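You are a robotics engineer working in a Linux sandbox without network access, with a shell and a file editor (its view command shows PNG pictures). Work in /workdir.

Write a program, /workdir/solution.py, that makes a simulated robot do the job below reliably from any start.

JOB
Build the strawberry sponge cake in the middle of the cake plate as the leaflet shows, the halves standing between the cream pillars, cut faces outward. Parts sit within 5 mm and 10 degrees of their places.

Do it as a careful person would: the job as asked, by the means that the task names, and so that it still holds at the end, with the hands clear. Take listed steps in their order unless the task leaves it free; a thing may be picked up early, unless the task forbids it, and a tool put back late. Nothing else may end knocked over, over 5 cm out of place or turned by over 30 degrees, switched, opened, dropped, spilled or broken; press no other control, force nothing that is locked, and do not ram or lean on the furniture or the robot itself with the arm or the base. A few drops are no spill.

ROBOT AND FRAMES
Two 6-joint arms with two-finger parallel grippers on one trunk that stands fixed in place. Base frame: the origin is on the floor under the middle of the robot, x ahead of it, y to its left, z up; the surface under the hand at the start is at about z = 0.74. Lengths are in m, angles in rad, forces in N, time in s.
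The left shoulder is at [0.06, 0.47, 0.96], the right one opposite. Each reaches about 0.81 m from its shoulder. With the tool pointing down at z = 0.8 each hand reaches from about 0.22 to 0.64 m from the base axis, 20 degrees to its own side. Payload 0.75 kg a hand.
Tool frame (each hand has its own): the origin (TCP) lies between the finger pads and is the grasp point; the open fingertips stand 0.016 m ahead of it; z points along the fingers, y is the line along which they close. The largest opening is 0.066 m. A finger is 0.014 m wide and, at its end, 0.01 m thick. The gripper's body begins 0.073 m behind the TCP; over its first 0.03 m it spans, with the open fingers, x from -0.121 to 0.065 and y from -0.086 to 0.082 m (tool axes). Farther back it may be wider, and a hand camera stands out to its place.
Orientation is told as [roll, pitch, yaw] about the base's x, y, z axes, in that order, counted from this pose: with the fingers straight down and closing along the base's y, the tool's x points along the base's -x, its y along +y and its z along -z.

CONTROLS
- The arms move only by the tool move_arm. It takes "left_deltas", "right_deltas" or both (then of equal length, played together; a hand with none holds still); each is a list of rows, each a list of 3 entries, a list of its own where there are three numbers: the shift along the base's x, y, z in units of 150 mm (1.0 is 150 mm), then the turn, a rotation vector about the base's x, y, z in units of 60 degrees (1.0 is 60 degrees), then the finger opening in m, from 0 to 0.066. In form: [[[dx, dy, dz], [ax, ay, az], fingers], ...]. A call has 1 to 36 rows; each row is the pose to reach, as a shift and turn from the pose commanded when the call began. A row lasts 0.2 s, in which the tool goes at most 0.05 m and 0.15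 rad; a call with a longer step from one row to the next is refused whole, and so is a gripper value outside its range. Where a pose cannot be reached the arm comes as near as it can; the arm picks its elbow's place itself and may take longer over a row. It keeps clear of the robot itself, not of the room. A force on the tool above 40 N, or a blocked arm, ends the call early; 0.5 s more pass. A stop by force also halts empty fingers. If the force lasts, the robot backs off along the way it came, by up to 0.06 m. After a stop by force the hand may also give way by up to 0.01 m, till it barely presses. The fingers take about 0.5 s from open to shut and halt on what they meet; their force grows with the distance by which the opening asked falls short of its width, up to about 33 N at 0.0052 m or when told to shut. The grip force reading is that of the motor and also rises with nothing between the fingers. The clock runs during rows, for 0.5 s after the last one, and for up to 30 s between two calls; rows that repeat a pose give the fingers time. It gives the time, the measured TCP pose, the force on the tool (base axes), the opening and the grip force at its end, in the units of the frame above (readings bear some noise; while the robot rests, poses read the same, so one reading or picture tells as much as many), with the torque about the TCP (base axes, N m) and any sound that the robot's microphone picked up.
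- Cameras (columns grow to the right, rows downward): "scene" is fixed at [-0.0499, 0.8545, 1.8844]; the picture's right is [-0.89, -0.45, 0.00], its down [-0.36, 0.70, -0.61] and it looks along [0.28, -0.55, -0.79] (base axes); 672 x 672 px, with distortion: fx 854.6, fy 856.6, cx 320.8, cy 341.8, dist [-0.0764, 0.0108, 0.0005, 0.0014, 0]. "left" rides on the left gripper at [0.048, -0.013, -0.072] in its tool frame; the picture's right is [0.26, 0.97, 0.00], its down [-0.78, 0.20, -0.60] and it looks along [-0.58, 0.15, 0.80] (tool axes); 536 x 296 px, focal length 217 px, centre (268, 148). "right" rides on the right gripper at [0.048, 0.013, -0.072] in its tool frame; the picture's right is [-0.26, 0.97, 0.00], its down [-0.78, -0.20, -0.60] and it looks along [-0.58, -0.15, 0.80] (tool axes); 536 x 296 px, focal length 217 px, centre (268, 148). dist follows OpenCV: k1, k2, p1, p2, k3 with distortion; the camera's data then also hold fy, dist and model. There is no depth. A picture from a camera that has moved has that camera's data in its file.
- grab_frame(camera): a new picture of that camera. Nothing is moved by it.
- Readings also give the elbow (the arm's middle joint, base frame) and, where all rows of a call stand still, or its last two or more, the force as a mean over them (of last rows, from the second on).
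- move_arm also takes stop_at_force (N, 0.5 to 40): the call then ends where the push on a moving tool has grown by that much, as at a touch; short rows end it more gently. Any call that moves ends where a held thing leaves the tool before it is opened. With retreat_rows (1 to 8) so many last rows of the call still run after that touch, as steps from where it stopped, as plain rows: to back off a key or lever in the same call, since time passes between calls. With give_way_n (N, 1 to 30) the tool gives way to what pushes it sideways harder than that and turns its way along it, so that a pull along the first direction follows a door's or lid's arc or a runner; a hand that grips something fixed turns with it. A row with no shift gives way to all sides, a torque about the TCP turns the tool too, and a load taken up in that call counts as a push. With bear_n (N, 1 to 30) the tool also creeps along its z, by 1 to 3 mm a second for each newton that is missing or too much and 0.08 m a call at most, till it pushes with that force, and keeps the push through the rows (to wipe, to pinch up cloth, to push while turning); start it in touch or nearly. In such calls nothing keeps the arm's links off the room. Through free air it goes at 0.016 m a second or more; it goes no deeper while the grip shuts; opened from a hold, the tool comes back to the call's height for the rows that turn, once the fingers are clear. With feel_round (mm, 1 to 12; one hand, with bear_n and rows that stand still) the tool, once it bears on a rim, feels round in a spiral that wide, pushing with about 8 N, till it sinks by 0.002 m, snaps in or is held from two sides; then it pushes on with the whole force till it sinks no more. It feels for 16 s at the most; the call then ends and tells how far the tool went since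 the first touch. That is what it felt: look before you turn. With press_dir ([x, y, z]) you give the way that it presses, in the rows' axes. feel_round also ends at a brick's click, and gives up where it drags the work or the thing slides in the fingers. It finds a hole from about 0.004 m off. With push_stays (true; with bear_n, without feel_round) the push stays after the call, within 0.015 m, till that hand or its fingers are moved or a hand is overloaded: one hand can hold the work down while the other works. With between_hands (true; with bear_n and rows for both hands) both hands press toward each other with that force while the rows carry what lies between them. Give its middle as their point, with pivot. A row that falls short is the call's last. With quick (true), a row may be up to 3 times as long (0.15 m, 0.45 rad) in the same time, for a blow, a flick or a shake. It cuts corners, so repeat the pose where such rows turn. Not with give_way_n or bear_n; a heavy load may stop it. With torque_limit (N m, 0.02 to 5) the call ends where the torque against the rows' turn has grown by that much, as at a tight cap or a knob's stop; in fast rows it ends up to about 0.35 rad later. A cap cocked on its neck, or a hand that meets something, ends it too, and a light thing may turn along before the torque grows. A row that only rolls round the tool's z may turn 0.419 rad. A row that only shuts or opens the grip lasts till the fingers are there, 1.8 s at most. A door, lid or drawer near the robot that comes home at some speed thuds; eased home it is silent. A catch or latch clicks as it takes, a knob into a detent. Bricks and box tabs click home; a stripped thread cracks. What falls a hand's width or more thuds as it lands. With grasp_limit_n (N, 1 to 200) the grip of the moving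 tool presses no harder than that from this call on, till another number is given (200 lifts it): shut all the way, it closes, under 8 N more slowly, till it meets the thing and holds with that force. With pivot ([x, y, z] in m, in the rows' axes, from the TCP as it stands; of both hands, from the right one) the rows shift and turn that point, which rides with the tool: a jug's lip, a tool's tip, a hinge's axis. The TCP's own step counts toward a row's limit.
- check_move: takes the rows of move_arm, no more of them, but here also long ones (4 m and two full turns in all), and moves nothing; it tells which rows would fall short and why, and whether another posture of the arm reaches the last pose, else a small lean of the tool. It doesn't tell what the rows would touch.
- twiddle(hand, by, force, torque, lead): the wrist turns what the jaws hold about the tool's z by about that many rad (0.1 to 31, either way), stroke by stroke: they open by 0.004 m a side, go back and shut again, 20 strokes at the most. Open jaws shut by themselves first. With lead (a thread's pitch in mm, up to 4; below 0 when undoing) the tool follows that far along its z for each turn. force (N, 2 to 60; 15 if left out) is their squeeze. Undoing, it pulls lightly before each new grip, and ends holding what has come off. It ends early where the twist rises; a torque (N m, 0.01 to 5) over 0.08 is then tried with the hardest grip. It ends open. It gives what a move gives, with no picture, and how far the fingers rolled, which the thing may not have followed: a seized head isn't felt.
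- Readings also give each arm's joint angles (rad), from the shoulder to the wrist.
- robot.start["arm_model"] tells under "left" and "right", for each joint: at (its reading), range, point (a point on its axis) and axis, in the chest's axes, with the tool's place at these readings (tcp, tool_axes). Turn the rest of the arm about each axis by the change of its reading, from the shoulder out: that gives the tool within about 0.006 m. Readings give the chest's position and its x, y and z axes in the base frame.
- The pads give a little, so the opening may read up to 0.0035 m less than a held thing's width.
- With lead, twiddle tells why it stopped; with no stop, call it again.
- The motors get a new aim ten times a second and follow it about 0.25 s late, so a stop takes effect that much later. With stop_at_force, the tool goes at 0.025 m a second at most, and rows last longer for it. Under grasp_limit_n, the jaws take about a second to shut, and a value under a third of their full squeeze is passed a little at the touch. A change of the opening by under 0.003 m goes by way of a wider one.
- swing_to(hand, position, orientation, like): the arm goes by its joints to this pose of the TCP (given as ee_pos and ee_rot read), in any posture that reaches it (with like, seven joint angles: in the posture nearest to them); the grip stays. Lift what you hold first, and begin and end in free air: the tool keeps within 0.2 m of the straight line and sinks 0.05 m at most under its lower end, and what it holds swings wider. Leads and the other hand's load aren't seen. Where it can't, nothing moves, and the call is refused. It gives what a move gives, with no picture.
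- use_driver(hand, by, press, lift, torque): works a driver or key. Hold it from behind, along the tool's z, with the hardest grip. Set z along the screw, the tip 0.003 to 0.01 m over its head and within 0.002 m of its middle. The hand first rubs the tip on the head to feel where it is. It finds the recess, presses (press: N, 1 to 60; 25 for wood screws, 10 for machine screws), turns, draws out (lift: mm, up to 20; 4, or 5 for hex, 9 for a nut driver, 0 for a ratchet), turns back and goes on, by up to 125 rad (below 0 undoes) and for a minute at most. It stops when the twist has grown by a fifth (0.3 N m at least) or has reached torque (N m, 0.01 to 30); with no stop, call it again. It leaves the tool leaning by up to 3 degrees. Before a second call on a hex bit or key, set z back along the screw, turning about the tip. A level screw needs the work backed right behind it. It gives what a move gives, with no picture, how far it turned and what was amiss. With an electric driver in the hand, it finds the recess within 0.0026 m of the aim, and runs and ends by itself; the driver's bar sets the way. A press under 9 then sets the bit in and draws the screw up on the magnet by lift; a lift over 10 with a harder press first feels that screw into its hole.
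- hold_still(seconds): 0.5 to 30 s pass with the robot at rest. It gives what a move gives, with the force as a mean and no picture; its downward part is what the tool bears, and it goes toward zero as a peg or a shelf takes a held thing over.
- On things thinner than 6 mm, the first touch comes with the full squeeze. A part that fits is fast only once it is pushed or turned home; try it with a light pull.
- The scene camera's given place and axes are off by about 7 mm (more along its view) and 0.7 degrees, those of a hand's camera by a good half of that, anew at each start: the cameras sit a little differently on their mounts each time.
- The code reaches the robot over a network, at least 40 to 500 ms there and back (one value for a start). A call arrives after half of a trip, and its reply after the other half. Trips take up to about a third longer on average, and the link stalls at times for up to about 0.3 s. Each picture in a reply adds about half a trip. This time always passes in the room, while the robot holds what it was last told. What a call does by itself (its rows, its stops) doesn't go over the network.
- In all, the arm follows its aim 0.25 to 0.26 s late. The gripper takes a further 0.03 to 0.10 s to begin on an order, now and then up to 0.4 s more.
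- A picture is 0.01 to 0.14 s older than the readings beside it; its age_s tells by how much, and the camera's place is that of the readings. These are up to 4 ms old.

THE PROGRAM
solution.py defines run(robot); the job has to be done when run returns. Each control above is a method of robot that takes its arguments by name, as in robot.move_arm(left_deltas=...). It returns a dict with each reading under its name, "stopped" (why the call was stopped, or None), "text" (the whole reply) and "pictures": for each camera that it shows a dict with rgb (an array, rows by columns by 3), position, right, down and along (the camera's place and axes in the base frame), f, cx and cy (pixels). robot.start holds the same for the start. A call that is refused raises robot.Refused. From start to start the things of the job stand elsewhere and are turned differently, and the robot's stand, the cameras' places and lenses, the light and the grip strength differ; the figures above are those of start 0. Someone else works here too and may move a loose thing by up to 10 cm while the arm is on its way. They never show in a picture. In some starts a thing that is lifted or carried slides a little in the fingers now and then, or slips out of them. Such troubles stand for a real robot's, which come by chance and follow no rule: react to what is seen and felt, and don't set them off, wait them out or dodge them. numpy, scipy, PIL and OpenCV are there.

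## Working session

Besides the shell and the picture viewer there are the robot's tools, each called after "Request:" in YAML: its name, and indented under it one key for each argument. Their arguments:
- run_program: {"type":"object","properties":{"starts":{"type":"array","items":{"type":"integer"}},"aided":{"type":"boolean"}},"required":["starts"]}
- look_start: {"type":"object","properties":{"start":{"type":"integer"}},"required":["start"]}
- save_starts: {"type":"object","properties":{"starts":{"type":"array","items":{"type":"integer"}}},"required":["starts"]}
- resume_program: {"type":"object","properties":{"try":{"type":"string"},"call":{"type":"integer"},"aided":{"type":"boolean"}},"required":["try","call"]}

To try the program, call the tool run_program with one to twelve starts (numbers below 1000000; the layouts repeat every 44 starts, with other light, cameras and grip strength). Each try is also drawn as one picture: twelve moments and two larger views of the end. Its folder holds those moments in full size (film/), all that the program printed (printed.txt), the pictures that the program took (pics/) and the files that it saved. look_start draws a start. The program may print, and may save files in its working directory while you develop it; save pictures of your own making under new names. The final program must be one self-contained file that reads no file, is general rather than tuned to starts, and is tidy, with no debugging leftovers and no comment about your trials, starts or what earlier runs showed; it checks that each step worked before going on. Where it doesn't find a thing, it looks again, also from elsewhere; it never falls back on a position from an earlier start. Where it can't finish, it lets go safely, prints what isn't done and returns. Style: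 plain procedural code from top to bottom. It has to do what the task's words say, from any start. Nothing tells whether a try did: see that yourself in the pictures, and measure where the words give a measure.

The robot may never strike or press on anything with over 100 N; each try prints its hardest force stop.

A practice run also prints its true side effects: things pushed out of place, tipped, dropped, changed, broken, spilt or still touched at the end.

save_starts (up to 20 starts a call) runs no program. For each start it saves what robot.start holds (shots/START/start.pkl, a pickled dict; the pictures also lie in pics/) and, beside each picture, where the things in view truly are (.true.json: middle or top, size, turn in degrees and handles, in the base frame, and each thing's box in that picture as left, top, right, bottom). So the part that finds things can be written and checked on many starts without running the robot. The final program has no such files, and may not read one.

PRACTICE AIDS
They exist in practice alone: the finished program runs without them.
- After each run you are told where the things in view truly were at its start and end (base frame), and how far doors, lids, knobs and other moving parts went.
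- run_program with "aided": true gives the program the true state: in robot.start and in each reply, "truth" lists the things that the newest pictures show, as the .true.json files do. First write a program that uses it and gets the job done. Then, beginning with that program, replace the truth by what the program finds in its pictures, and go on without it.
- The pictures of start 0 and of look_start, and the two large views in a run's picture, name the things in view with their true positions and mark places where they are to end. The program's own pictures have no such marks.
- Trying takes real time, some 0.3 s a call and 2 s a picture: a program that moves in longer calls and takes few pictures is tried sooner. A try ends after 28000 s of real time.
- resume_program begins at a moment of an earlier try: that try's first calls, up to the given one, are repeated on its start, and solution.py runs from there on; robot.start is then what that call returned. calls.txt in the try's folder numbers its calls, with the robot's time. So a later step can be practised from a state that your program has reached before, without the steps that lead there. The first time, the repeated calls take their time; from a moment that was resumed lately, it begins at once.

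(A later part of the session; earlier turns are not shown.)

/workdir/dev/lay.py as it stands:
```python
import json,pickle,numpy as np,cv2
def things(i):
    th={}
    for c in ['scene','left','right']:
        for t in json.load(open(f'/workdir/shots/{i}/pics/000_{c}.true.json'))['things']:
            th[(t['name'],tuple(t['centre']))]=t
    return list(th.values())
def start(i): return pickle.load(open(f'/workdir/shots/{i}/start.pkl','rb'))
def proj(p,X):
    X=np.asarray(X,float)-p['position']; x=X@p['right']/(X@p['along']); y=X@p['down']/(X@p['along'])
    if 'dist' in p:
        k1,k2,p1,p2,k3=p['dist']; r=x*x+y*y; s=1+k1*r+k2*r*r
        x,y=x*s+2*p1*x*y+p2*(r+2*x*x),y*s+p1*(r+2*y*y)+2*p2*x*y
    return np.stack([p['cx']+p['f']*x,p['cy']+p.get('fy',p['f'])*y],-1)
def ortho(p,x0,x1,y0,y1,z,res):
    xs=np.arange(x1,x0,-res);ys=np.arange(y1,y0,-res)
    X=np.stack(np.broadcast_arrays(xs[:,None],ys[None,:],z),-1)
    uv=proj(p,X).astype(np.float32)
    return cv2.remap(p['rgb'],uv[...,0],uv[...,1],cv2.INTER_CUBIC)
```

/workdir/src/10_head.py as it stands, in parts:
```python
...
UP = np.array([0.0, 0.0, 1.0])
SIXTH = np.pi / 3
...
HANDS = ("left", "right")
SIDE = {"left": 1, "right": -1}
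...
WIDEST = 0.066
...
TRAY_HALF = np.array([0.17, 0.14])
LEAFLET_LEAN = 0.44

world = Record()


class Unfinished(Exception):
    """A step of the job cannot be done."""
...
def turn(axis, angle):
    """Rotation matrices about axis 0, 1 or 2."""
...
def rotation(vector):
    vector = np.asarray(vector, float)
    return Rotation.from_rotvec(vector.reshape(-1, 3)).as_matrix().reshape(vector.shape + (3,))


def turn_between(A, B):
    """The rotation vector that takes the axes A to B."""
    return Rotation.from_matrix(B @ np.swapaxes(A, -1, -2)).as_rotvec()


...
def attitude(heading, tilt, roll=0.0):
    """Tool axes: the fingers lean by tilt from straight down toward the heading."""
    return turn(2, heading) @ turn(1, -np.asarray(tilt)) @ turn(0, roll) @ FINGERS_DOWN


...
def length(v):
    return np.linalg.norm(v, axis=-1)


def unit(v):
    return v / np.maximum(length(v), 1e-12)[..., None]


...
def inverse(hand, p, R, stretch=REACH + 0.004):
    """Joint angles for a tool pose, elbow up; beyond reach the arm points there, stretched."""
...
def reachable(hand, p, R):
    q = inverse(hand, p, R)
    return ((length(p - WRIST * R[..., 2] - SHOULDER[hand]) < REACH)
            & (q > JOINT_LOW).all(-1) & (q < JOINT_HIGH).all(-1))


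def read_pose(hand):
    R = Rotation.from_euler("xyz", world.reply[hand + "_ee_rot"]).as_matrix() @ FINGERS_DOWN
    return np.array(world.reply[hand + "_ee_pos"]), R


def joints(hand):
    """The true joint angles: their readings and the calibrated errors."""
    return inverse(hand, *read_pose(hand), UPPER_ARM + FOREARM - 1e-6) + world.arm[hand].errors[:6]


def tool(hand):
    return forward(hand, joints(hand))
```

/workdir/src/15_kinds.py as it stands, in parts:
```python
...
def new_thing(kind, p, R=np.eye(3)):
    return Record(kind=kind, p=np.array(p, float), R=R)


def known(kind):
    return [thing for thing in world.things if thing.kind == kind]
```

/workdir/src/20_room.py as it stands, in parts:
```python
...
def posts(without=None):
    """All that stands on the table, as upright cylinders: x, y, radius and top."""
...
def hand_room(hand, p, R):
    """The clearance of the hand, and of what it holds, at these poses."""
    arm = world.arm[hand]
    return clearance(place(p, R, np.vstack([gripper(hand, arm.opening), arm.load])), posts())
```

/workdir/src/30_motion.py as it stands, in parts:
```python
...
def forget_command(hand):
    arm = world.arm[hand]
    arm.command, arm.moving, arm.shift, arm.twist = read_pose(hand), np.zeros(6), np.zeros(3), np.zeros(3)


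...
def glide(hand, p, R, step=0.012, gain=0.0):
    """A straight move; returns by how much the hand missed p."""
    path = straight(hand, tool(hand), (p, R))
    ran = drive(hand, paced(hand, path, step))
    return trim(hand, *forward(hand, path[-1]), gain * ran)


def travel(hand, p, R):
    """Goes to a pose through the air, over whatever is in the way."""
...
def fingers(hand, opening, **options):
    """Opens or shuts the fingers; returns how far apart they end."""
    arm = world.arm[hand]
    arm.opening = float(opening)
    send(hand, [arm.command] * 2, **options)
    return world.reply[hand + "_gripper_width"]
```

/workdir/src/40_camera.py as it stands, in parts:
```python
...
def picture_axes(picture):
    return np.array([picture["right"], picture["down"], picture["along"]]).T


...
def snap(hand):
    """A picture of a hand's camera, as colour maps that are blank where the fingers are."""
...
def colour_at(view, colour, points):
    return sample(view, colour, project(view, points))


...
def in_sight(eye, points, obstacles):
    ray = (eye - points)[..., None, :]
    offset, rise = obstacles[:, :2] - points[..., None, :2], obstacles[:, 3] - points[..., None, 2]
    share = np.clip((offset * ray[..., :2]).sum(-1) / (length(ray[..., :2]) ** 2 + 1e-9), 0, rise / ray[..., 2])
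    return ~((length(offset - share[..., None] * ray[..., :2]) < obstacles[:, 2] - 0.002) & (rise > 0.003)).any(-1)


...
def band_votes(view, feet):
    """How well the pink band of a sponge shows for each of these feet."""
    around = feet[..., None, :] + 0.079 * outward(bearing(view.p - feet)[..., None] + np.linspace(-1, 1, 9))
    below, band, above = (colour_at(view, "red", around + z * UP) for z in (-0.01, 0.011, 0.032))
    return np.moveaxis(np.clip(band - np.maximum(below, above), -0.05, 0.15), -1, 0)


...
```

```bash
cd /workdir && python3 - <<'E'
s=open('src/40_camera.py').read()
s=s.replace('''    below, band, above = (colour_at(view, "red", around + z * UP) for z in (-0.01, 0.011, 0.032))
    return np.moveaxis(np.clip(band - np.maximum(below, above), -0.05, 0.15), -1, 0)
''','''    below, low, high, above = (colour_at(view, "red", around + z * UP) for z in (-0.005, 0.006, 0.016, 0.027))
    return np.moveaxis(np.clip(np.minimum(low - below, high - above), -0.05, 0.15), -1, 0)
''')
open('src/40_camera.py','w').write(s)
E
cat > src/55_look.py <<'E'


# ---------------------------------------------------------------- looking

def viewpoints(hand, target, distance, ahead, without):
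    """Free hand poses that show the target in the open part of the picture, and the lines of view."""
    heading, tilt, aside = (np.radians(a).ravel() for a in np.meshgrid(
        np.arange(-180, 180, 20), np.arange(-30, 61, 15), (-22, 0, 22)))
    R = attitude(heading, tilt)
    gaze = unit(np.stack([np.full(aside.shape, -np.tan(ahead)), np.tan(aside + 0.1 * SIDE[hand]), 1 + 0 * aside], -1))
    line = (R @ gaze[..., None])[..., 0]
    eye = target - distance * line
    p = eye - R @ world.arm[hand].mount[0]
    good = reachable(hand, p, R) & (line[:, 2] < -0.45)
    good[good] = hand_room(hand, p[good], R[good]) > 0.025
    spots = target + 0.01 * np.vstack([np.eye(3), -np.eye(3)[:2]])
    hidden = 1 - in_sight(eye[good, None], spots, posts(without)).mean(-1)
    return p[good], R[good], line[good], hidden


def look(hand, target, distance, count=2, ahead=0.22, without=None, earlier=()):
    """Takes pictures of the target from different sides, as steep and with as little travel as may be."""
    use(hand)
    views = list(earlier)
    options = [viewpoints(hand, target, distance * stretch, ahead, without) for stretch in (1, 1.3, 1.7)]
    p, R, line, hidden = (np.concatenate(column) for column in zip(*options))
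    farther = np.concatenate([np.full(len(option[0]), 0.6 * k) for k, option in enumerate(options)])
    for _ in range(count * (len(p) > 0)):
        cost = 0.6 * np.abs(inverse(hand, p, R) - joints(hand)).max(-1) + 2 * line[:, 2] + 3 * hidden + farther
        for view in views:
            cost += 10 * np.maximum(0, 0.55 - length(line - unit(target - view.p)))
        travel(hand, p[cost.argmin()], R[cost.argmin()])
        views.append(snap(hand))
    return views


def look_all_round(hand, target, count):
    """Takes pictures of the target in postures that differ as much as may be."""
    use(hand)
    options = [viewpoints(hand, target, distance, 0.4, None) for distance in (0.19, 0.25, 0.31)]
    p, R, _, _ = (np.concatenate(column) for column in zip(*options))
    q = inverse(hand, p, R)
    spread = q * (2, 1, 1, 1, 1, 0.6)
    chosen = [int(np.argmin(length(p - target) + np.abs(q[:, 5])))] if len(p) else []
    while 0 < len(chosen) < count:
        gaps = length(spread[:, None] - spread[chosen]).min(1)
        chosen.append(int(np.argmax(np.where(np.abs(q[:, 5]) < 2.2, gaps, 0))))
    views = []
    for k in sorted(chosen, key=lambda k: q[k, 5]):
        travel(hand, p[k], R[k])
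        views.append(snap(hand))
    return views


def overview(hand):
    """Pictures of this hand's side of the table, from high up."""
    use(hand)
    fingers(hand, WIDEST)
    views = []
    for x, y, heading, tilt in OVERVIEW:
        travel(hand, np.array([x, y * SIDE[hand], 1.02]), attitude(np.radians(heading * SIDE[hand]), np.radians(tilt)))
        views.append(snap(hand))
    return views
E
python3 - <<'E'
s=open('/workdir/src/10_head.py').read()
s=s.replace('''LEAFLET_LEAN = 0.44
''','''LEAFLET_LEAN = 0.44

# Where the left hand goes for an overview, the right one opposite: x, y, heading and tilt in degrees.
OVERVIEW = [(0.32, 0.53, 0, -5), (0.50, 0.53, -10, 12), (0.48, 0.33, 10, 8), (0.30, 0.27, 0, -5),
            (0.33, 0.06, -15, 8), (0.50, 0.10, 10, 12), (0.47, 0.20, -80, 12)]
''')
open('/workdir/src/10_head.py','w').write(s)
E
cat > src/90_run.py <<'E'


# ---------------------------------------------------------------- the job

def wake(robot):
    """Sets up what is known before the first look."""
    world.robot, world.reply, world.arm = robot, robot.start, {}
    world.things, world.trays, world.back, world.front = [], [], 0.56, 0.0
    for hand in HANDS:
        (p, R), picture = read_pose(hand), robot.start["pictures"][hand]
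        world.arm[hand] = Record(errors=np.zeros(12), mount=(R.T @ (picture["position"] - p), R.T @ picture_axes(picture)),
                                 opening=WIDEST, load=np.zeros((0, 3)), parked=False)
        forget_command(hand)
E
cat > dev/hook.py <<'E'


# ================= dev hooks
import pickle, time, traceback
np.set_printoptions(precision=1, suppress=True, linewidth=200)
DEV = Record(file=None, shots=[], t0=time.time(), tag='')
def log(*a):
    if DEV.file is None: DEV.file = open('log.txt', 'w')
    print('%6.1f %5.0f %4.0f' % (world.reply['clock'], time.time() - DEV.t0, time.process_time()), *a, file=DEV.file, flush=True)
class Spy:
    def __init__(self, robot): self.r, self.start, self.Refused, self.n = robot, robot.start, robot.Refused, 0
    def move_arm(self, **k):
        self.n += 1
        r = self.r.move_arm(**k)
        if r['stopped']: log('STOPPED', r['stopped'], r['text'][:300])
        for key in r:
            if 'sound' in key and r[key]: log('SOUND', r[key])
        return r
    def grab_frame(self, camera):
        self.n += 1
        r = self.r.grab_frame(camera=camera)
        if camera != 'scene':
            pic = dict(r['pictures'][camera]); pic['rgb'] = cv2.imencode('.png', pic['rgb'])[1]
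            DEV.shots.append(dict(hand=camera, pic=pic, truth=r.get('truth'), tag=DEV.tag, call=self.n, state={k: v for k, v in world.reply.items() if k not in ('text', 'pictures', 'truth')},
                                  errors={h: world.arm[h].errors.copy() for h in HANDS}, things=[(t.kind, t.p.copy(), t.R.copy()) for t in world.things]))
        return r
def dump():
    start = {k: v for k, v in world.robot.start.items()}
    pickle.dump(dict(start=start, shots=DEV.shots, errors={h: world.arm[h].errors for h in HANDS}), open('log.pkl', 'wb'))
E
cat > dev/collect.py <<'E'
NAMES={'cake plate':'plate','pillared sponge':'pillared sponge','nested sponge':'nested sponge','strawberry half':'half','hulled strawberry':'berry','flower pick':'pick','sugar rose':'rose'}
def run(robot):
    wake(Spy(robot))
    try:
        for h in HANDS: world.arm[h].parked=False
        DEV.tag='over'
        V=overview('right'); log('right done'); V+=overview('left'); log('left done')
        T={}
        for t in robot.start['truth']+[t for s in DEV.shots for t in s['truth']]: T[t['name'],tuple(np.round(t['centre'],2))]=t
        for t in T.values():
            k=NAMES.get(t['name'])
            if k: world.things.append(new_thing(k,[*t['centre'][:2],t['foot_top_z'][0] if k!='rose' else 0.74],turn(2,np.radians(t['yaw']+(30 if 'sponge' in k else 0)))))
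        log([(t.kind,(t.p*1e3).round()) for t in world.things])
        world.back=known('pillared sponge')[0].p[0]+0.1
        world.arm['left'].errors[:6]=np.radians([-0.5,0.3,0,1.8,0,1.8]); world.arm['right'].errors[:6]=np.radians([0.3,0,0,-0.3,-0.4,1.2])
        for h,k,small in (('left','pillared sponge','half'),('right','nested sponge','berry')):
            DEV.tag='round'; look_all_round(h,known('plate')[0].p+0.01*UP,4); log('round')
            t=known(k)[0]; DEV.tag=k; look(h,t.p+0.03*UP,0.21,2,0.4,t); log(k)
            for t in known(small)[:3 if h=='left' else 1]+known('pick' if h=='left' else 'rose'):
                DEV.tag=t.kind; look(h,t.p+(0.07 if t.kind=='pick' else 0.015)*UP,0.15,2,without=t); log(t.kind)
                if t.kind in('half','berry'):
                    R=tool(h)[1]; p=t.p+0.065*UP
                    if reachable(h,p,R) and hand_room(h,p[None],R[None])[0]>0.01:
                        travel(h,p+0.045*UP,R); e0=p+0.045*UP-tool(h)[0]
                        log('descent',e0*1e3,[glide(h,p+d*UP,R,gain=1)*1e3 for d in (0.03,0.012,0)],np.degrees(turn_between(tool(h)[1],R)),world.arm[h].shift*1e3)
    except Exception: log(traceback.format_exc()); print(traceback.format_exc())
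    finally: dump()
E
cat src/*.py dev/hook.py dev/collect.py > solution.py
cat > dev/mock.py <<'E'
"""Kinematic mock: runs solution.py with perfect arms and blank pictures."""
import sys,pickle,os; sys.path.insert(0,'/workdir/dev')
import lay
os.makedirs('/tmp/mock',exist_ok=True)
exec(compile(open('/workdir/solution.py').read(),'solution.py','exec')); os.chdir('/tmp/mock')
class Mock:
    class Refused(Exception): pass
    def __init__(s,i):
        s.start=lay.start(i); s.start['truth']=s.truth=lay.things(i); s.r=dict(s.start); s.rows=0
    def move_arm(s,**k):
        s.r=dict(s.r)
        for h in HANDS:
            rows=k.get(h+'_deltas')
            if not rows: continue
            assert len(rows)<=36
            a=np.zeros((2,3))
            for r in rows:
                b=np.array(r[:2])*[[0.15],[SIXTH]]; assert length(b[0]-a[0])<=0.05 and length(turn_between(rotation(a[1]),rotation(b[1])))<=0.15,(a,b); a=b
            s.r[h+'_ee_pos']=s.r[h+'_ee_pos']+a[0]
            s.r[h+'_ee_rot']=(Rotation.from_rotvec(a[1])*Rotation.from_euler('xyz',s.r[h+'_ee_rot'])).as_euler('xyz')
            s.r[h+'_gripper_width']=rows[-1][2]; s.r['clock']+=0.2*len(rows)+0.7
        s.r['stopped']=None
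        return s.r
    def grab_frame(s,camera):
        p,R=read_pose(camera); m=world.arm[camera].mount; A=R@m[1]
        return dict(truth=s.truth,pictures={camera:dict(s.start['pictures'][camera],position=p+R@m[0],right=A[:,0],down=A[:,1],along=A[:,2])})
for i in sys.argv[1:]:
    DEV.shots=[]; run(Mock(int(i)))
print(open('log.txt').read()[:6000])
E
python3 dev/mock.py 15
```

```text
  22.7     0    1 right done
  44.0     1    2 left done
  44.0     1    2 [('plate', array([626.,  67., 740.])), ('pillared sponge', array([671., 364., 774.])), ('nested sponge', array([ 675., -254.,  774.])), ('half', array([460., 516., 740.])), ('half', array([461., 437., 744.])), ('half', array([491., 247., 744.])), ('half', array([644., 492., 744.])), ('half', array([527., 410., 744.])), ('half', array([540., 343., 744.])), ('berry', array([ 473., -344.,  744.])), ('berry', array([ 475., -278.,  744.])), ('berry', array([ 476., -212.,  744.])), ('berry', array([ 539., -346.,  744.])), ('berry', array([ 558., -281.,  744.])), ('berry', array([ 558., -209.,  744.])), ('pick', array([569., 265., 746.]))]
  61.9     1    2 round
  68.3     1    2 pillared sponge
  73.3     1    2 half
  79.1     1    2 descent [-3.  -1.8 -4.4] [array([ 3.8,  0.6, 10.2]), array([ 0.4, -1.9,  0.1]), array([-0.1,  2.1,  0.1])] [ 0.  -0.   0.3] [-0.7  1.1 -0.3]
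  83.9     1    3 half
  90.1     1    3 descent [-0.8 -2.  -6.3] [array([2.2, 0.6, 6.6]), array([-0.1, -2. ,  0.1]), array([0.2, 2. , 0. ])] [ 0.  -0.   0.3] [-1.4  0.6 -1.4]
  95.7     2    3 half
 101.9     2    3 descent [-1.3 -0.  -9.7] [array([2.6, 1.3, 6.8]), array([-1.3, -2.1,  0.1]), array([1.1, 2.1, 0. ])] [-0.  -0.   0.3] [-1.   2.5 -3.2]
 106.3     2    3 pick
 122.5     2    3 round
 128.9     2    3 nested sponge
 134.1     2    3 berry
 140.3     2    3 descent [ 0.4 -1.1 -5. ] [array([0.6, 1. , 7.5]), array([ 0.7, -2. ,  0.1]), array([-0.6,  2.1,  0.1])] [ 0.  -0.   0.3] [-1.3  0.4 -1.2]
```

Request:
run_program:
  starts: [0,3,7,8,12,14,15,17,18,25,28,29]
  aided: true

```text
start 0: the program ran to its end; ended at 139 s after 91 calls; force stops 0; side effects: none; picture: runs/012_start0/film.png
truly, at the start (base frame, m): cake plate middle [0.454, 0.0, 0.745], turned -1.0 degrees; pillared sponge middle [0.585, 0.365, 0.806], turned -90.0 degrees; nested sponge middle [0.566, -0.278, 0.797], turned -89.0 degrees; strawberry half middle [0.595, 0.255, 0.76], turned 47.0 degrees; strawberry half middle [0.504, 0.477, 0.76], turned -90.0 degrees; strawberry half middle [0.324, 0.446, 0.756], turned 178.0 degrees; strawberry half middle [0.339, 0.516, 0.756], turned -61.0 degrees; strawberry half middle [0.318, 0.353, 0.756], turned 126.0 degrees; strawberry half middle [0.404, 0.465, 0.76], turned -169.0 degrees; hulled strawberry middle [0.367, -0.376, 0.76], turned -89.0 degrees; hulled strawberry middle [0.366, -0.31, 0.76], turned -42.0 degrees; hulled strawberry middle [0.365, -0.244, 0.76], turned 5.0 degrees; hulled strawberry middle [0.433, -0.375, 0.76], turned 52.0 degrees; hulled strawberry middle [0.432, -0.309, 0.76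], turned 99.0 degrees; hulled strawberry middle [0.431, -0.243, 0.76], turned 146.0 degrees; flower pick middle [0.484, 0.266, 0.787], turned -90.0 degrees
truly, at the end (base frame, m): cake plate middle [0.454, 0.0, 0.745], turned -1.0 degrees; pillared sponge middle [0.585, 0.365, 0.806], turned -90.0 degrees; nested sponge middle [0.566, -0.278, 0.797], turned -89.0 degrees; strawberry half middle [0.595, 0.255, 0.76], turned 47.0 degrees; strawberry half middle [0.504, 0.477, 0.76], turned -90.0 degrees; strawberry half middle [0.324, 0.446, 0.756], turned 178.0 degrees; strawberry half middle [0.339, 0.516, 0.756], turned -61.0 degrees; strawberry half middle [0.318, 0.353, 0.756], turned 126.0 degrees; strawberry half middle [0.404, 0.465, 0.76], turned -169.0 degrees; hulled strawberry middle [0.367, -0.376, 0.76], turned -89.0 degrees; hulled strawberry middle [0.366, -0.31, 0.76], turned -42.0 degrees; hulled strawberry middle [0.365, -0.244, 0.76], turned 5.0 degrees; hulled strawberry middle [0.433, -0.375, 0.76], turned 52.0 degrees; hulled strawberry middle [0.432, -0.309, 0.76], turned 99.0 degrees; hulled strawberry middle [0.431, -0.243, 0.76], turned 146.0 degrees; flower pick middle [0.484, 0.266, 0.787], turned -90.0 degrees

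start 3: the program ran to its end; ended at 131 s after 88 calls; force stops 0; side effects: none; picture: runs/012_start3/film.png
truly, at the start (base frame, m): cake plate middle [0.399, 0.007, 0.745], turned 3.0 degrees; pillared sponge middle [0.535, 0.315, 0.806], turned -90.0 degrees; nested sponge middle [0.535, -0.295, 0.797], turned -90.0 degrees; strawberry half middle [0.331, 0.321, 0.76], turned -27.0 degrees; strawberry half middle [0.259, 0.464, 0.756], turned -47.0 degrees; strawberry half middle [0.553, 0.018, 0.756], turned 155.0 degrees; strawberry half middle [0.363, 0.187, 0.76], turned 106.0 degrees; strawberry half middle [0.525, 0.426, 0.76], turned 22.0 degrees; strawberry half middle [0.496, 0.513, 0.756], turned 83.0 degrees; hulled strawberry middle [0.335, -0.39, 0.76], turned -90.0 degrees; hulled strawberry middle [0.335, -0.324, 0.76], turned -43.0 degrees; hulled strawberry middle [0.335, -0.258, 0.76], turned 4.0 degrees; hulled strawberry middle [0.401, -0.39, 0.76], turned 51.0 degrees; hulled strawberry middle [0.403, -0.31, 0.76], turned 178.0 degrees; hulled strawberry middle [0.414, -0.253, 0.76], turned 162.0 degrees; flower pick middle [0.434, 0.216, 0.787], turned -90.0 degrees
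truly, at the end (base frame, m): cake plate middle [0.399, 0.007, 0.745], turned 3.0 degrees; pillared sponge middle [0.535, 0.315, 0.806], turned -90.0 degrees; nested sponge middle [0.535, -0.295, 0.797], turned -90.0 degrees; strawberry half middle [0.331, 0.321, 0.76], turned -27.0 degrees; strawberry half middle [0.259, 0.464, 0.756], turned -47.0 degrees; strawberry half middle [0.553, 0.018, 0.756], turned 155.0 degrees; strawberry half middle [0.363, 0.187, 0.76], turned 106.0 degrees; strawberry half middle [0.525, 0.426, 0.76], turned 22.0 degrees; strawberry half middle [0.496, 0.513, 0.756], turned 83.0 degrees; hulled strawberry middle [0.335, -0.39, 0.76], turned -90.0 degrees; hulled strawberry middle [0.335, -0.324, 0.76], turned -43.0 degrees; hulled strawberry middle [0.335, -0.258, 0.76], turned 4.0 degrees; hulled strawberry middle [0.401, -0.39, 0.76], turned 51.0 degrees; hulled strawberry middle [0.403, -0.31, 0.76], turned 178.0 degrees; hulled strawberry middle [0.414, -0.253, 0.76], turned 162.0 degrees; flower pick middle [0.434, 0.216, 0.787], turned -90.0 degrees

start 7: the program ran to its end; ended at 139 s after 90 calls; force stops 0; side effects: none; picture: runs/012_start7/film.png
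truly, at the start (base frame, m): cake plate middle [0.451, -0.014, 0.745], turned 0.0 degrees; pillared sponge middle [0.573, 0.306, 0.806], turned -92.0 degrees; nested sponge middle [0.585, -0.295, 0.797], turned -90.0 degrees; strawberry half middle [0.377, 0.226, 0.76], turned 146.0 degrees; strawberry half middle [0.369, 0.431, 0.76], turned -58.0 degrees; strawberry half middle [0.518, 0.188, 0.76], turned 9.0 degrees; strawberry half middle [0.421, 0.302, 0.76], turned 23.0 degrees; strawberry half middle [0.35, 0.51, 0.756], turned -119.0 degrees; strawberry half middle [0.594, 0.033, 0.756], turned 164.0 degrees; hulled strawberry middle [0.386, -0.387, 0.76], turned -91.0 degrees; hulled strawberry middle [0.385, -0.324, 0.76], turned -43.0 degrees; hulled strawberry middle [0.385, -0.258, 0.76], turned 4.0 degrees; hulled strawberry middle [0.451, -0.39, 0.76], turned 51.0 degrees; hulled strawberry middle [0.446, -0.308, 0.76], turned -160.0 degrees; hulled strawberry middle [0.451, -0.258, 0.76], turned 145.0 degrees; flower pick middle [0.469, 0.209, 0.787], turned -92.0 degrees
truly, at the end (base frame, m): cake plate middle [0.451, -0.014, 0.745], turned 0.0 degrees; pillared sponge middle [0.573, 0.306, 0.806], turned -92.0 degrees; nested sponge middle [0.585, -0.295, 0.797], turned -90.0 degrees; strawberry half middle [0.377, 0.226, 0.76], turned 146.0 degrees; strawberry half middle [0.369, 0.431, 0.76], turned -58.0 degrees; strawberry half middle [0.518, 0.188, 0.76], turned 9.0 degrees; strawberry half middle [0.421, 0.302, 0.76], turned 23.0 degrees; strawberry half middle [0.35, 0.51, 0.756], turned -119.0 degrees; strawberry half middle [0.594, 0.033, 0.756], turned 164.0 degrees; hulled strawberry middle [0.386, -0.387, 0.76], turned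 -91.0 degrees; hulled strawberry middle [0.385, -0.324, 0.76], turned -43.0 degrees; hulled strawberry middle [0.385, -0.258, 0.76], turned 4.0 degrees; hulled strawberry middle [0.451, -0.39, 0.76], turned 51.0 degrees; hulled strawberry middle [0.446, -0.308, 0.76], turned -160.0 degrees; hulled strawberry middle [0.451, -0.258, 0.76], turned 145.0 degrees; flower pick middle [0.469, 0.209, 0.787], turned -92.0 degrees

start 8: the program ran to its end; ended at 163 s after 101 calls; force stops 0; side effects: none; picture: runs/012_start8/film.png
truly, at the start (base frame, m): cake plate middle [0.483, -0.058, 0.745], turned 3.0 degrees; pillared sponge middle [0.585, 0.215, 0.806], turned -90.0 degrees; nested sponge middle [0.568, -0.369, 0.797], turned -89.0 degrees; strawberry half middle [0.528, 0.375, 0.756], turned 96.0 degrees; strawberry half middle [0.422, 0.282, 0.76], turned 72.0 degrees; strawberry half middle [0.318, 0.131, 0.756], turned -172.0 degrees; strawberry half middle [0.442, 0.109, 0.76], turned 129.0 degrees; strawberry half middle [0.561, 0.333, 0.76], turned 68.0 degrees; hulled strawberry middle [0.369, -0.466, 0.76], turned -89.0 degrees; hulled strawberry middle [0.369, -0.4, 0.76], turned -42.0 degrees; hulled strawberry middle [0.368, -0.334, 0.76], turned 5.0 degrees; hulled strawberry middle [0.435, -0.465, 0.76], turned 52.0 degrees; hulled strawberry middle [0.435, -0.399, 0.76], turned 99.0 degrees; hulled strawberry middle [0.434, -0.333, 0.76], turned 146.0 degrees; flower pick middle [0.484, 0.116, 0.787], turned -90.0 degrees; sugar rose middle [0.379, -0.267, 0.757], turned 44.0 degrees
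truly, at the end (base frame, m): cake plate middle [0.483, -0.058, 0.745], turned 3.0 degrees; pillared sponge middle [0.585, 0.215, 0.806], turned -90.0 degrees; nested sponge middle [0.568, -0.369, 0.797], turned -89.0 degrees; strawberry half middle [0.528, 0.375, 0.756], turned 96.0 degrees; strawberry half middle [0.422, 0.282, 0.76], turned 72.0 degrees; strawberry half middle [0.318, 0.131, 0.756], turned -172.0 degrees; strawberry half middle [0.442, 0.109, 0.76], turned 129.0 degrees; strawberry half middle [0.494, 0.322, 0.76], turned -84.0 degrees; strawberry half middle [0.561, 0.333, 0.76], turned 68.0 degrees; hulled strawberry middle [0.369, -0.466, 0.76], turned -89.0 degrees; hulled strawberry middle [0.369, -0.4, 0.76], turned -42.0 degrees; hulled strawberry middle [0.368, -0.334, 0.76], turned 5.0 degrees; hulled strawberry middle [0.435, -0.465, 0.76], turned 52.0 degrees; hulled strawberry middle [0.435, -0.399, 0.76], turned 99.0 degrees; hulled strawberry middle [0.434, -0.333, 0.76], turned 146.0 degrees; flower pick middle [0.484, 0.116, 0.787], turned -90.0 degrees

start 12: the program ran to its end; ended at 152 s after 91 calls; force stops 0; side effects: none; picture: runs/012_start12/film.png
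truly, at the start (base frame, m): cake plate middle [0.551, 0.045, 0.745], turned -1.0 degrees; pillared sponge middle [0.585, 0.365, 0.806], turned -90.0 degrees; nested sponge middle [0.585, -0.245, 0.797], turned -90.0 degrees; strawberry half middle [0.411, 0.573, 0.756], turned 101.0 degrees; strawberry half middle [0.334, 0.514, 0.756], turned -159.0 degrees; strawberry half middle [0.477, 0.355, 0.76], turned 36.0 degrees; strawberry half middle [0.369, 0.369, 0.76], turned -98.0 degrees; strawberry half middle [0.64, 0.24, 0.76], turned 135.0 degrees; strawberry half middle [0.424, 0.285, 0.76], turned 64.0 degrees; hulled strawberry middle [0.385, -0.34, 0.76], turned -90.0 degrees; hulled strawberry middle [0.385, -0.274, 0.76], turned -43.0 degrees; hulled strawberry middle [0.385, -0.208, 0.76], turned 4.0 degrees; hulled strawberry middle [0.451, -0.34, 0.76], turned 51.0 degrees; hulled strawberry middle [0.463, -0.275, 0.76], turned -172.0 degrees; hulled strawberry middle [0.451, -0.208, 0.76], turned 145.0 degrees; flower pick middle [0.484, 0.266, 0.787], turned -90.0 degrees
truly, at the end (base frame, m): cake plate middle [0.551, 0.045, 0.745], turned -1.0 degrees; pillared sponge middle [0.585, 0.365, 0.806], turned -90.0 degrees; nested sponge middle [0.585, -0.245, 0.797], turned -90.0 degrees; strawberry half middle [0.411, 0.573, 0.756], turned 101.0 degrees; strawberry half middle [0.334, 0.514, 0.756], turned -159.0 degrees; strawberry half middle [0.477, 0.355, 0.76], turned 36.0 degrees; strawberry half middle [0.369, 0.369, 0.76], turned -98.0 degrees; strawberry half middle [0.64, 0.24, 0.76], turned 135.0 degrees; strawberry half middle [0.424, 0.285, 0.76], turned 64.0 degrees; hulled strawberry middle [0.385, -0.34, 0.76], turned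 -90.0 degrees; hulled strawberry middle [0.385, -0.274, 0.76], turned -43.0 degrees; hulled strawberry middle [0.385, -0.208, 0.76], turned 4.0 degrees; hulled strawberry middle [0.451, -0.34, 0.76], turned 51.0 degrees; hulled strawberry middle [0.463, -0.275, 0.76], turned -172.0 degrees; hulled strawberry middle [0.451, -0.208, 0.76], turned 145.0 degrees; flower pick middle [0.484, 0.266, 0.787], turned -90.0 degrees

start 14: the program ran to its end; ended at 170 s after 94 calls; force stops 0; side effects: none; picture: runs/012_start14/film.png
truly, at the start (base frame, m): cake plate middle [0.566, -0.002, 0.745], turned -6.0 degrees; pillared sponge middle [0.685, 0.315, 0.806], turned -90.0 degrees; nested sponge middle [0.682, -0.287, 0.797], turned -91.0 degrees; strawberry half middle [0.414, 0.239, 0.756], turned 40.0 degrees; strawberry half middle [0.487, 0.381, 0.76], turned -102.0 degrees; strawberry half middle [0.444, 0.504, 0.756], turned 69.0 degrees; strawberry half middle [0.421, 0.425, 0.756], turned 65.0 degrees; strawberry half middle [0.505, 0.209, 0.76], turned -174.0 degrees; strawberry half middle [0.71, 0.193, 0.76], turned 135.0 degrees; hulled strawberry middle [0.48, -0.378, 0.76], turned -91.0 degrees; hulled strawberry middle [0.481, -0.312, 0.76], turned -44.0 degrees; hulled strawberry middle [0.482, -0.246, 0.76], turned 3.0 degrees; hulled strawberry middle [0.546, -0.38, 0.76], turned 50.0 degrees; hulled strawberry middle [0.547, -0.314, 0.76], turned 97.0 degrees; hulled strawberry middle [0.548, -0.248, 0.76], turned 144.0 degrees; flower pick middle [0.584, 0.216, 0.787], turned -90.0 degrees
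truly, at the end (base frame, m): cake plate middle [0.566, -0.002, 0.745], turned -6.0 degrees; pillared sponge middle [0.685, 0.315, 0.806], turned -90.0 degrees; nested sponge middle [0.682, -0.287, 0.797], turned -91.0 degrees; strawberry half middle [0.414, 0.239, 0.756], turned 40.0 degrees; strawberry half middle [0.487, 0.381, 0.76], turned -102.0 degrees; strawberry half middle [0.444, 0.504, 0.756], turned 69.0 degrees; strawberry half middle [0.421, 0.425, 0.756], turned 65.0 degrees; strawberry half middle [0.505, 0.209, 0.76], turned -174.0 degrees; strawberry half middle [0.71, 0.193, 0.76], turned 135.0 degrees; hulled strawberry middle [0.48, -0.378, 0.76], turned -91.0 degrees; hulled strawberry middle [0.481, -0.312, 0.76], turned -44.0 degrees; hulled strawberry middle [0.482, -0.246, 0.76], turned 3.0 degrees; hulled strawberry middle [0.546, -0.38, 0.76], turned 50.0 degrees; hulled strawberry middle [0.547, -0.314, 0.76], turned 97.0 degrees; hulled strawberry middle [0.548, -0.248, 0.76], turned 144.0 degrees; flower pick middle [0.584, 0.216, 0.787], turned -90.0 degrees

start 15: the program ran to its end; ended at 145 s after 95 calls; force stops 0; side effects: none; picture: runs/012_start15/film.png
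truly, at the start (base frame, m): cake plate middle [0.626, 0.067, 0.745], turned 13.0 degrees; pillared sponge middle [0.671, 0.364, 0.806], turned -91.0 degrees; nested sponge middle [0.675, -0.254, 0.797], turned -91.0 degrees; strawberry half middle [0.46, 0.516, 0.756], turned -95.0 degrees; strawberry half middle [0.461, 0.437, 0.76], turned -36.0 degrees; strawberry half middle [0.491, 0.247, 0.76], turned -144.0 degrees; strawberry half middle [0.644, 0.492, 0.76], turned 93.0 degrees; strawberry half middle [0.527, 0.41, 0.76], turned 134.0 degrees; strawberry half middle [0.54, 0.343, 0.76], turned 88.0 degrees; hulled strawberry middle [0.473, -0.344, 0.76], turned -91.0 degrees; hulled strawberry middle [0.475, -0.278, 0.76], turned -44.0 degrees; hulled strawberry middle [0.476, -0.212, 0.76], turned 3.0 degrees; hulled strawberry middle [0.539, -0.346, 0.76], turned 50.0 degrees; hulled strawberry middle [0.558, -0.281, 0.76], turned -165.0 degrees; hulled strawberry middle [0.558, -0.209, 0.76], turned -103.0 degrees; flower pick middle [0.569, 0.265, 0.787], turned -91.0 degrees
truly, at the end (base frame, m): cake plate middle [0.626, 0.067, 0.745], turned 13.0 degrees; pillared sponge middle [0.671, 0.364, 0.806], turned -91.0 degrees; nested sponge middle [0.675, -0.254, 0.797], turned -91.0 degrees; strawberry half middle [0.46, 0.516, 0.756], turned -95.0 degrees; strawberry half middle [0.461, 0.437, 0.76], turned -36.0 degrees; strawberry half middle [0.491, 0.247, 0.76], turned -144.0 degrees; strawberry half middle [0.644, 0.492, 0.76], turned 93.0 degrees; strawberry half middle [0.527, 0.41, 0.76], turned 134.0 degrees; strawberry half middle [0.54, 0.343, 0.76], turned 88.0 degrees; hulled strawberry middle [0.473, -0.344, 0.76], turned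 -91.0 degrees; hulled strawberry middle [0.475, -0.278, 0.76], turned -44.0 degrees; hulled strawberry middle [0.476, -0.212, 0.76], turned 3.0 degrees; hulled strawberry middle [0.539, -0.346, 0.76], turned 50.0 degrees; hulled strawberry middle [0.558, -0.281, 0.76], turned -165.0 degrees; hulled strawberry middle [0.558, -0.209, 0.76], turned -103.0 degrees; flower pick middle [0.569, 0.265, 0.787], turned -91.0 degrees

start 17: the program ran to its end; ended at 155 s after 98 calls; force stops 0; side effects: none; picture: runs/012_start17/film.png
truly, at the start (base frame, m): cake plate middle [0.51, -0.104, 0.745], turned -16.0 degrees; pillared sponge middle [0.623, 0.199, 0.806], turned -94.0 degrees; nested sponge middle [0.628, -0.4, 0.797], turned -91.0 degrees; strawberry half middle [0.408, 0.29, 0.76], turned -99.0 degrees; strawberry half middle [0.47, 0.286, 0.76], turned 79.0 degrees; strawberry half middle [0.459, 0.422, 0.756], turned 16.0 degrees; strawberry half middle [0.43, 0.102, 0.76], turned -129.0 degrees; strawberry half middle [0.61, 0.318, 0.76], turned 106.0 degrees; strawberry half middle [0.569, 0.394, 0.756], turned -120.0 degrees; hulled strawberry middle [0.426, -0.491, 0.76], turned -91.0 degrees; hulled strawberry middle [0.428, -0.425, 0.76], turned -44.0 degrees; hulled strawberry middle [0.429, -0.359, 0.76], turned 3.0 degrees; hulled strawberry middle [0.492, -0.493, 0.76], turned 50.0 degrees; hulled strawberry middle [0.494, -0.427, 0.76], turned 97.0 degrees; hulled strawberry middle [0.495, -0.361, 0.76], turned 144.0 degrees; flower pick middle [0.516, 0.107, 0.787], turned -94.0 degrees
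truly, at the end (base frame, m): cake plate middle [0.51, -0.104, 0.745], turned -16.0 degrees; pillared sponge middle [0.623, 0.199, 0.806], turned -94.0 degrees; nested sponge middle [0.628, -0.4, 0.797], turned -91.0 degrees; strawberry half middle [0.408, 0.29, 0.76], turned -99.0 degrees; strawberry half middle [0.47, 0.286, 0.76], turned 79.0 degrees; strawberry half middle [0.459, 0.422, 0.756], turned 16.0 degrees; strawberry half middle [0.43, 0.102, 0.76], turned -129.0 degrees; strawberry half middle [0.569, 0.394, 0.756], turned -120.0 degrees; hulled strawberry middle [0.426, -0.491, 0.76], turned -91.0 degrees; hulled strawberry middle [0.429, -0.359, 0.76], turned 3.0 degrees; hulled strawberry middle [0.492, -0.493, 0.76], turned 50.0 degrees; hulled strawberry middle [0.494, -0.427, 0.76], turned 97.0 degrees; hulled strawberry middle [0.495, -0.361, 0.76], turned 144.0 degrees; flower pick middle [0.516, 0.107, 0.787], turned -94.0 degrees; sugar rose middle [0.495, -0.603, 0.753], turned 176.0 degrees; topping tray middle [0.553, -0.399, 0.757], turned -91.0 degrees

start 18: the program ran to its end; ended at 149 s after 100 calls; force stops 0; side effects: none; picture: runs/012_start18/film.png
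truly, at the start (base frame, m): cake plate middle [0.456, -0.035, 0.745], turned -1.0 degrees; pillared sponge middle [0.469, 0.27, 0.806], turned -93.0 degrees; nested sponge middle [0.485, -0.345, 0.797], turned -90.0 degrees; strawberry half middle [0.334, 0.28, 0.76], turned -4.0 degrees; strawberry half middle [0.349, 0.348, 0.76], turned 26.0 degrees; strawberry half middle [0.344, 0.469, 0.756], turned -120.0 degrees; strawberry half middle [0.444, 0.395, 0.76], turned -106.0 degrees; strawberry half middle [0.469, 0.143, 0.76], turned 125.0 degrees; strawberry half middle [0.385, 0.396, 0.76], turned -120.0 degrees; hulled strawberry middle [0.285, -0.44, 0.76], turned -90.0 degrees; hulled strawberry middle [0.285, -0.374, 0.76], turned -43.0 degrees; hulled strawberry middle [0.285, -0.308, 0.76], turned 4.0 degrees; hulled strawberry middle [0.351, -0.44, 0.76], turned 51.0 degrees; hulled strawberry middle [0.351, -0.374, 0.76], turned 98.0 degrees; hulled strawberry middle [0.351, -0.308, 0.76], turned 145.0 degrees; flower pick middle [0.363, 0.176, 0.787], turned -93.0 degrees
truly, at the end (base frame, m): cake plate middle [0.456, -0.035, 0.745], turned -1.0 degrees; pillared sponge middle [0.469, 0.27, 0.806], turned -93.0 degrees; nested sponge middle [0.485, -0.345, 0.797], turned -90.0 degrees; strawberry half middle [0.334, 0.28, 0.76], turned -4.0 degrees; strawberry half middle [0.349, 0.348, 0.76], turned 26.0 degrees; strawberry half middle [0.344, 0.469, 0.756], turned -120.0 degrees; strawberry half middle [0.444, 0.395, 0.76], turned -106.0 degrees; strawberry half middle [0.469, 0.143, 0.76], turned 125.0 degrees; strawberry half middle [0.385, 0.396, 0.76], turned -120.0 degrees; hulled strawberry middle [0.285, -0.44, 0.76], turned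 -90.0 degrees; hulled strawberry middle [0.285, -0.374, 0.76], turned -43.0 degrees; hulled strawberry middle [0.285, -0.308, 0.76], turned 4.0 degrees; hulled strawberry middle [0.351, -0.44, 0.76], turned 51.0 degrees; hulled strawberry middle [0.351, -0.374, 0.76], turned 98.0 degrees; hulled strawberry middle [0.351, -0.308, 0.76], turned 145.0 degrees; flower pick middle [0.363, 0.176, 0.787], turned -93.0 degrees

start 25: the program ran to its end; ended at 147 s after 99 calls; force stops 0; side effects: none; picture: runs/012_start25/film.png
truly, at the start (base frame, m): cake plate middle [0.613, 0.052, 0.745], turned -95.0 degrees; pillared sponge middle [0.685, 0.365, 0.806], turned -90.0 degrees; nested sponge middle [0.685, -0.245, 0.797], turned -90.0 degrees; strawberry half middle [0.435, 0.543, 0.756], turned -17.0 degrees; strawberry half middle [0.416, 0.287, 0.756], turned -107.0 degrees; strawberry half middle [0.419, 0.38, 0.756], turned 129.0 degrees; strawberry half middle [0.48, 0.252, 0.76], turned 5.0 degrees; strawberry half middle [0.527, 0.254, 0.76], turned 70.0 degrees; strawberry half middle [0.626, 0.542, 0.756], turned -20.0 degrees; hulled strawberry middle [0.485, -0.34, 0.76], turned -90.0 degrees; hulled strawberry middle [0.485, -0.274, 0.76], turned -43.0 degrees; hulled strawberry middle [0.485, -0.208, 0.76], turned 4.0 degrees; hulled strawberry middle [0.551, -0.34, 0.76], turned 51.0 degrees; hulled strawberry middle [0.551, -0.274, 0.76], turned 98.0 degrees; hulled strawberry middle [0.551, -0.208, 0.76], turned 145.0 degrees; flower pick middle [0.584, 0.266, 0.787], turned -90.0 degrees
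truly, at the end (base frame, m): cake plate middle [0.613, 0.052, 0.745], turned -95.0 degrees; pillared sponge middle [0.685, 0.365, 0.806], turned -90.0 degrees; nested sponge middle [0.685, -0.245, 0.797], turned -90.0 degrees; strawberry half middle [0.416, 0.287, 0.756], turned -107.0 degrees; strawberry half middle [0.419, 0.38, 0.756], turned 129.0 degrees; strawberry half middle [0.48, 0.252, 0.76], turned 5.0 degrees; strawberry half middle [0.527, 0.254, 0.76], turned 70.0 degrees; strawberry half middle [0.626, 0.542, 0.756], turned -20.0 degrees; hulled strawberry middle [0.485, -0.34, 0.76], turned -90.0 degrees; hulled strawberry middle [0.485, -0.274, 0.76], turned -43.0 degrees; hulled strawberry middle [0.485, -0.208, 0.76], turned 4.0 degrees; hulled strawberry middle [0.551, -0.34, 0.76], turned 51.0 degrees; hulled strawberry middle [0.551, -0.274, 0.76], turned 98.0 degrees; hulled strawberry middle [0.551, -0.208, 0.76], turned 145.0 degrees; flower pick middle [0.584, 0.266, 0.787], turned -90.0 degrees; sugar rose middle [0.515, -0.135, 0.772], turned -65.0 degrees

start 28: the program ran to its end; ended at 147 s after 90 calls; force stops 0; side effects: none; picture: runs/012_start28/film.png
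truly, at the start (base frame, m): cake plate middle [0.605, 0.079, 0.745], turned 0.0 degrees; pillared sponge middle [0.685, 0.415, 0.806], turned -90.0 degrees; nested sponge middle [0.674, -0.238, 0.797], turned -91.0 degrees; strawberry half middle [0.508, 0.473, 0.76], turned 34.0 degrees; strawberry half middle [0.695, 0.616, 0.756], turned 162.0 degrees; strawberry half middle [0.492, 0.326, 0.76], turned -89.0 degrees; strawberry half middle [0.415, 0.371, 0.756], turned 95.0 degrees; strawberry half middle [0.494, 0.389, 0.76], turned 130.0 degrees; strawberry half middle [0.696, 0.233, 0.756], turned 133.0 degrees; hulled strawberry middle [0.472, -0.329, 0.76], turned -91.0 degrees; hulled strawberry middle [0.473, -0.263, 0.76], turned -44.0 degrees; hulled strawberry middle [0.475, -0.197, 0.76], turned 3.0 degrees; hulled strawberry middle [0.538, -0.331, 0.76], turned 50.0 degrees; hulled strawberry middle [0.539, -0.265, 0.76], turned 97.0 degrees; hulled strawberry middle [0.541, -0.199, 0.76], turned 144.0 degrees; flower pick middle [0.584, 0.316, 0.787], turned -90.0 degrees
truly, at the end (base frame, m): cake plate middle [0.605, 0.079, 0.745], turned 0.0 degrees; pillared sponge middle [0.685, 0.415, 0.806], turned -90.0 degrees; nested sponge middle [0.674, -0.238, 0.797], turned -91.0 degrees; strawberry half middle [0.508, 0.473, 0.76], turned 34.0 degrees; strawberry half middle [0.695, 0.616, 0.756], turned 162.0 degrees; strawberry half middle [0.492, 0.326, 0.76], turned -89.0 degrees; strawberry half middle [0.415, 0.371, 0.756], turned 95.0 degrees; strawberry half middle [0.494, 0.389, 0.76], turned 130.0 degrees; strawberry half middle [0.696, 0.233, 0.756], turned 133.0 degrees; hulled strawberry middle [0.472, -0.329, 0.76], turned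 -91.0 degrees; hulled strawberry middle [0.473, -0.263, 0.76], turned -44.0 degrees; hulled strawberry middle [0.475, -0.197, 0.76], turned 3.0 degrees; hulled strawberry middle [0.538, -0.331, 0.76], turned 50.0 degrees; hulled strawberry middle [0.539, -0.265, 0.76], turned 97.0 degrees; hulled strawberry middle [0.541, -0.199, 0.76], turned 144.0 degrees; flower pick middle [0.584, 0.316, 0.787], turned -90.0 degrees

start 29: the program ran to its end; ended at 158 s after 92 calls; force stops 0; side effects: none; picture: runs/012_start29/film.png
truly, at the start (base frame, m): cake plate middle [0.518, -0.119, 0.745], turned 0.0 degrees; pillared sponge middle [0.635, 0.215, 0.806], turned -90.0 degrees; nested sponge middle [0.633, -0.398, 0.797], turned -90.0 degrees; strawberry half middle [0.623, 0.107, 0.76], turned 104.0 degrees; strawberry half middle [0.391, 0.025, 0.756], turned -156.0 degrees; strawberry half middle [0.692, 0.106, 0.76], turned 130.0 degrees; strawberry half middle [0.478, 0.277, 0.76], turned 63.0 degrees; strawberry half middle [0.502, 0.193, 0.76], turned 77.0 degrees; strawberry half middle [0.423, 0.12, 0.76], turned -165.0 degrees; hulled strawberry middle [0.432, -0.492, 0.76], turned -90.0 degrees; hulled strawberry middle [0.433, -0.426, 0.76], turned -43.0 degrees; hulled strawberry middle [0.446, -0.369, 0.76], turned 101.0 degrees; hulled strawberry middle [0.498, -0.492, 0.76], turned 51.0 degrees; hulled strawberry middle [0.499, -0.426, 0.76], turned 98.0 degrees; hulled strawberry middle [0.499, -0.36, 0.76], turned 145.0 degrees; flower pick middle [0.534, 0.116, 0.787], turned -90.0 degrees
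truly, at the end (base frame, m): cake plate middle [0.518, -0.119, 0.745], turned 0.0 degrees; pillared sponge middle [0.635, 0.215, 0.806], turned -90.0 degrees; nested sponge middle [0.633, -0.398, 0.797], turned -90.0 degrees; strawberry half middle [0.623, 0.107, 0.76], turned 104.0 degrees; strawberry half middle [0.391, 0.025, 0.756], turned -156.0 degrees; strawberry half middle [0.692, 0.106, 0.76], turned 130.0 degrees; strawberry half middle [0.478, 0.277, 0.76], turned 63.0 degrees; strawberry half middle [0.502, 0.193, 0.76], turned 77.0 degrees; strawberry half middle [0.423, 0.12, 0.76], turned -165.0 degrees; hulled strawberry middle [0.432, -0.492, 0.76], turned -90.0 degrees; hulled strawberry middle [0.433, -0.426, 0.76], turned -43.0 degrees; hulled strawberry middle [0.446, -0.369, 0.76], turned 101.0 degrees; hulled strawberry middle [0.498, -0.492, 0.76], turned 51.0 degrees; hulled strawberry middle [0.499, -0.426, 0.76], turned 98.0 degrees; hulled strawberry middle [0.499, -0.36, 0.76], turned 145.0 degrees; flower pick middle [0.534, 0.116, 0.787], turned -90.0 degrees
```

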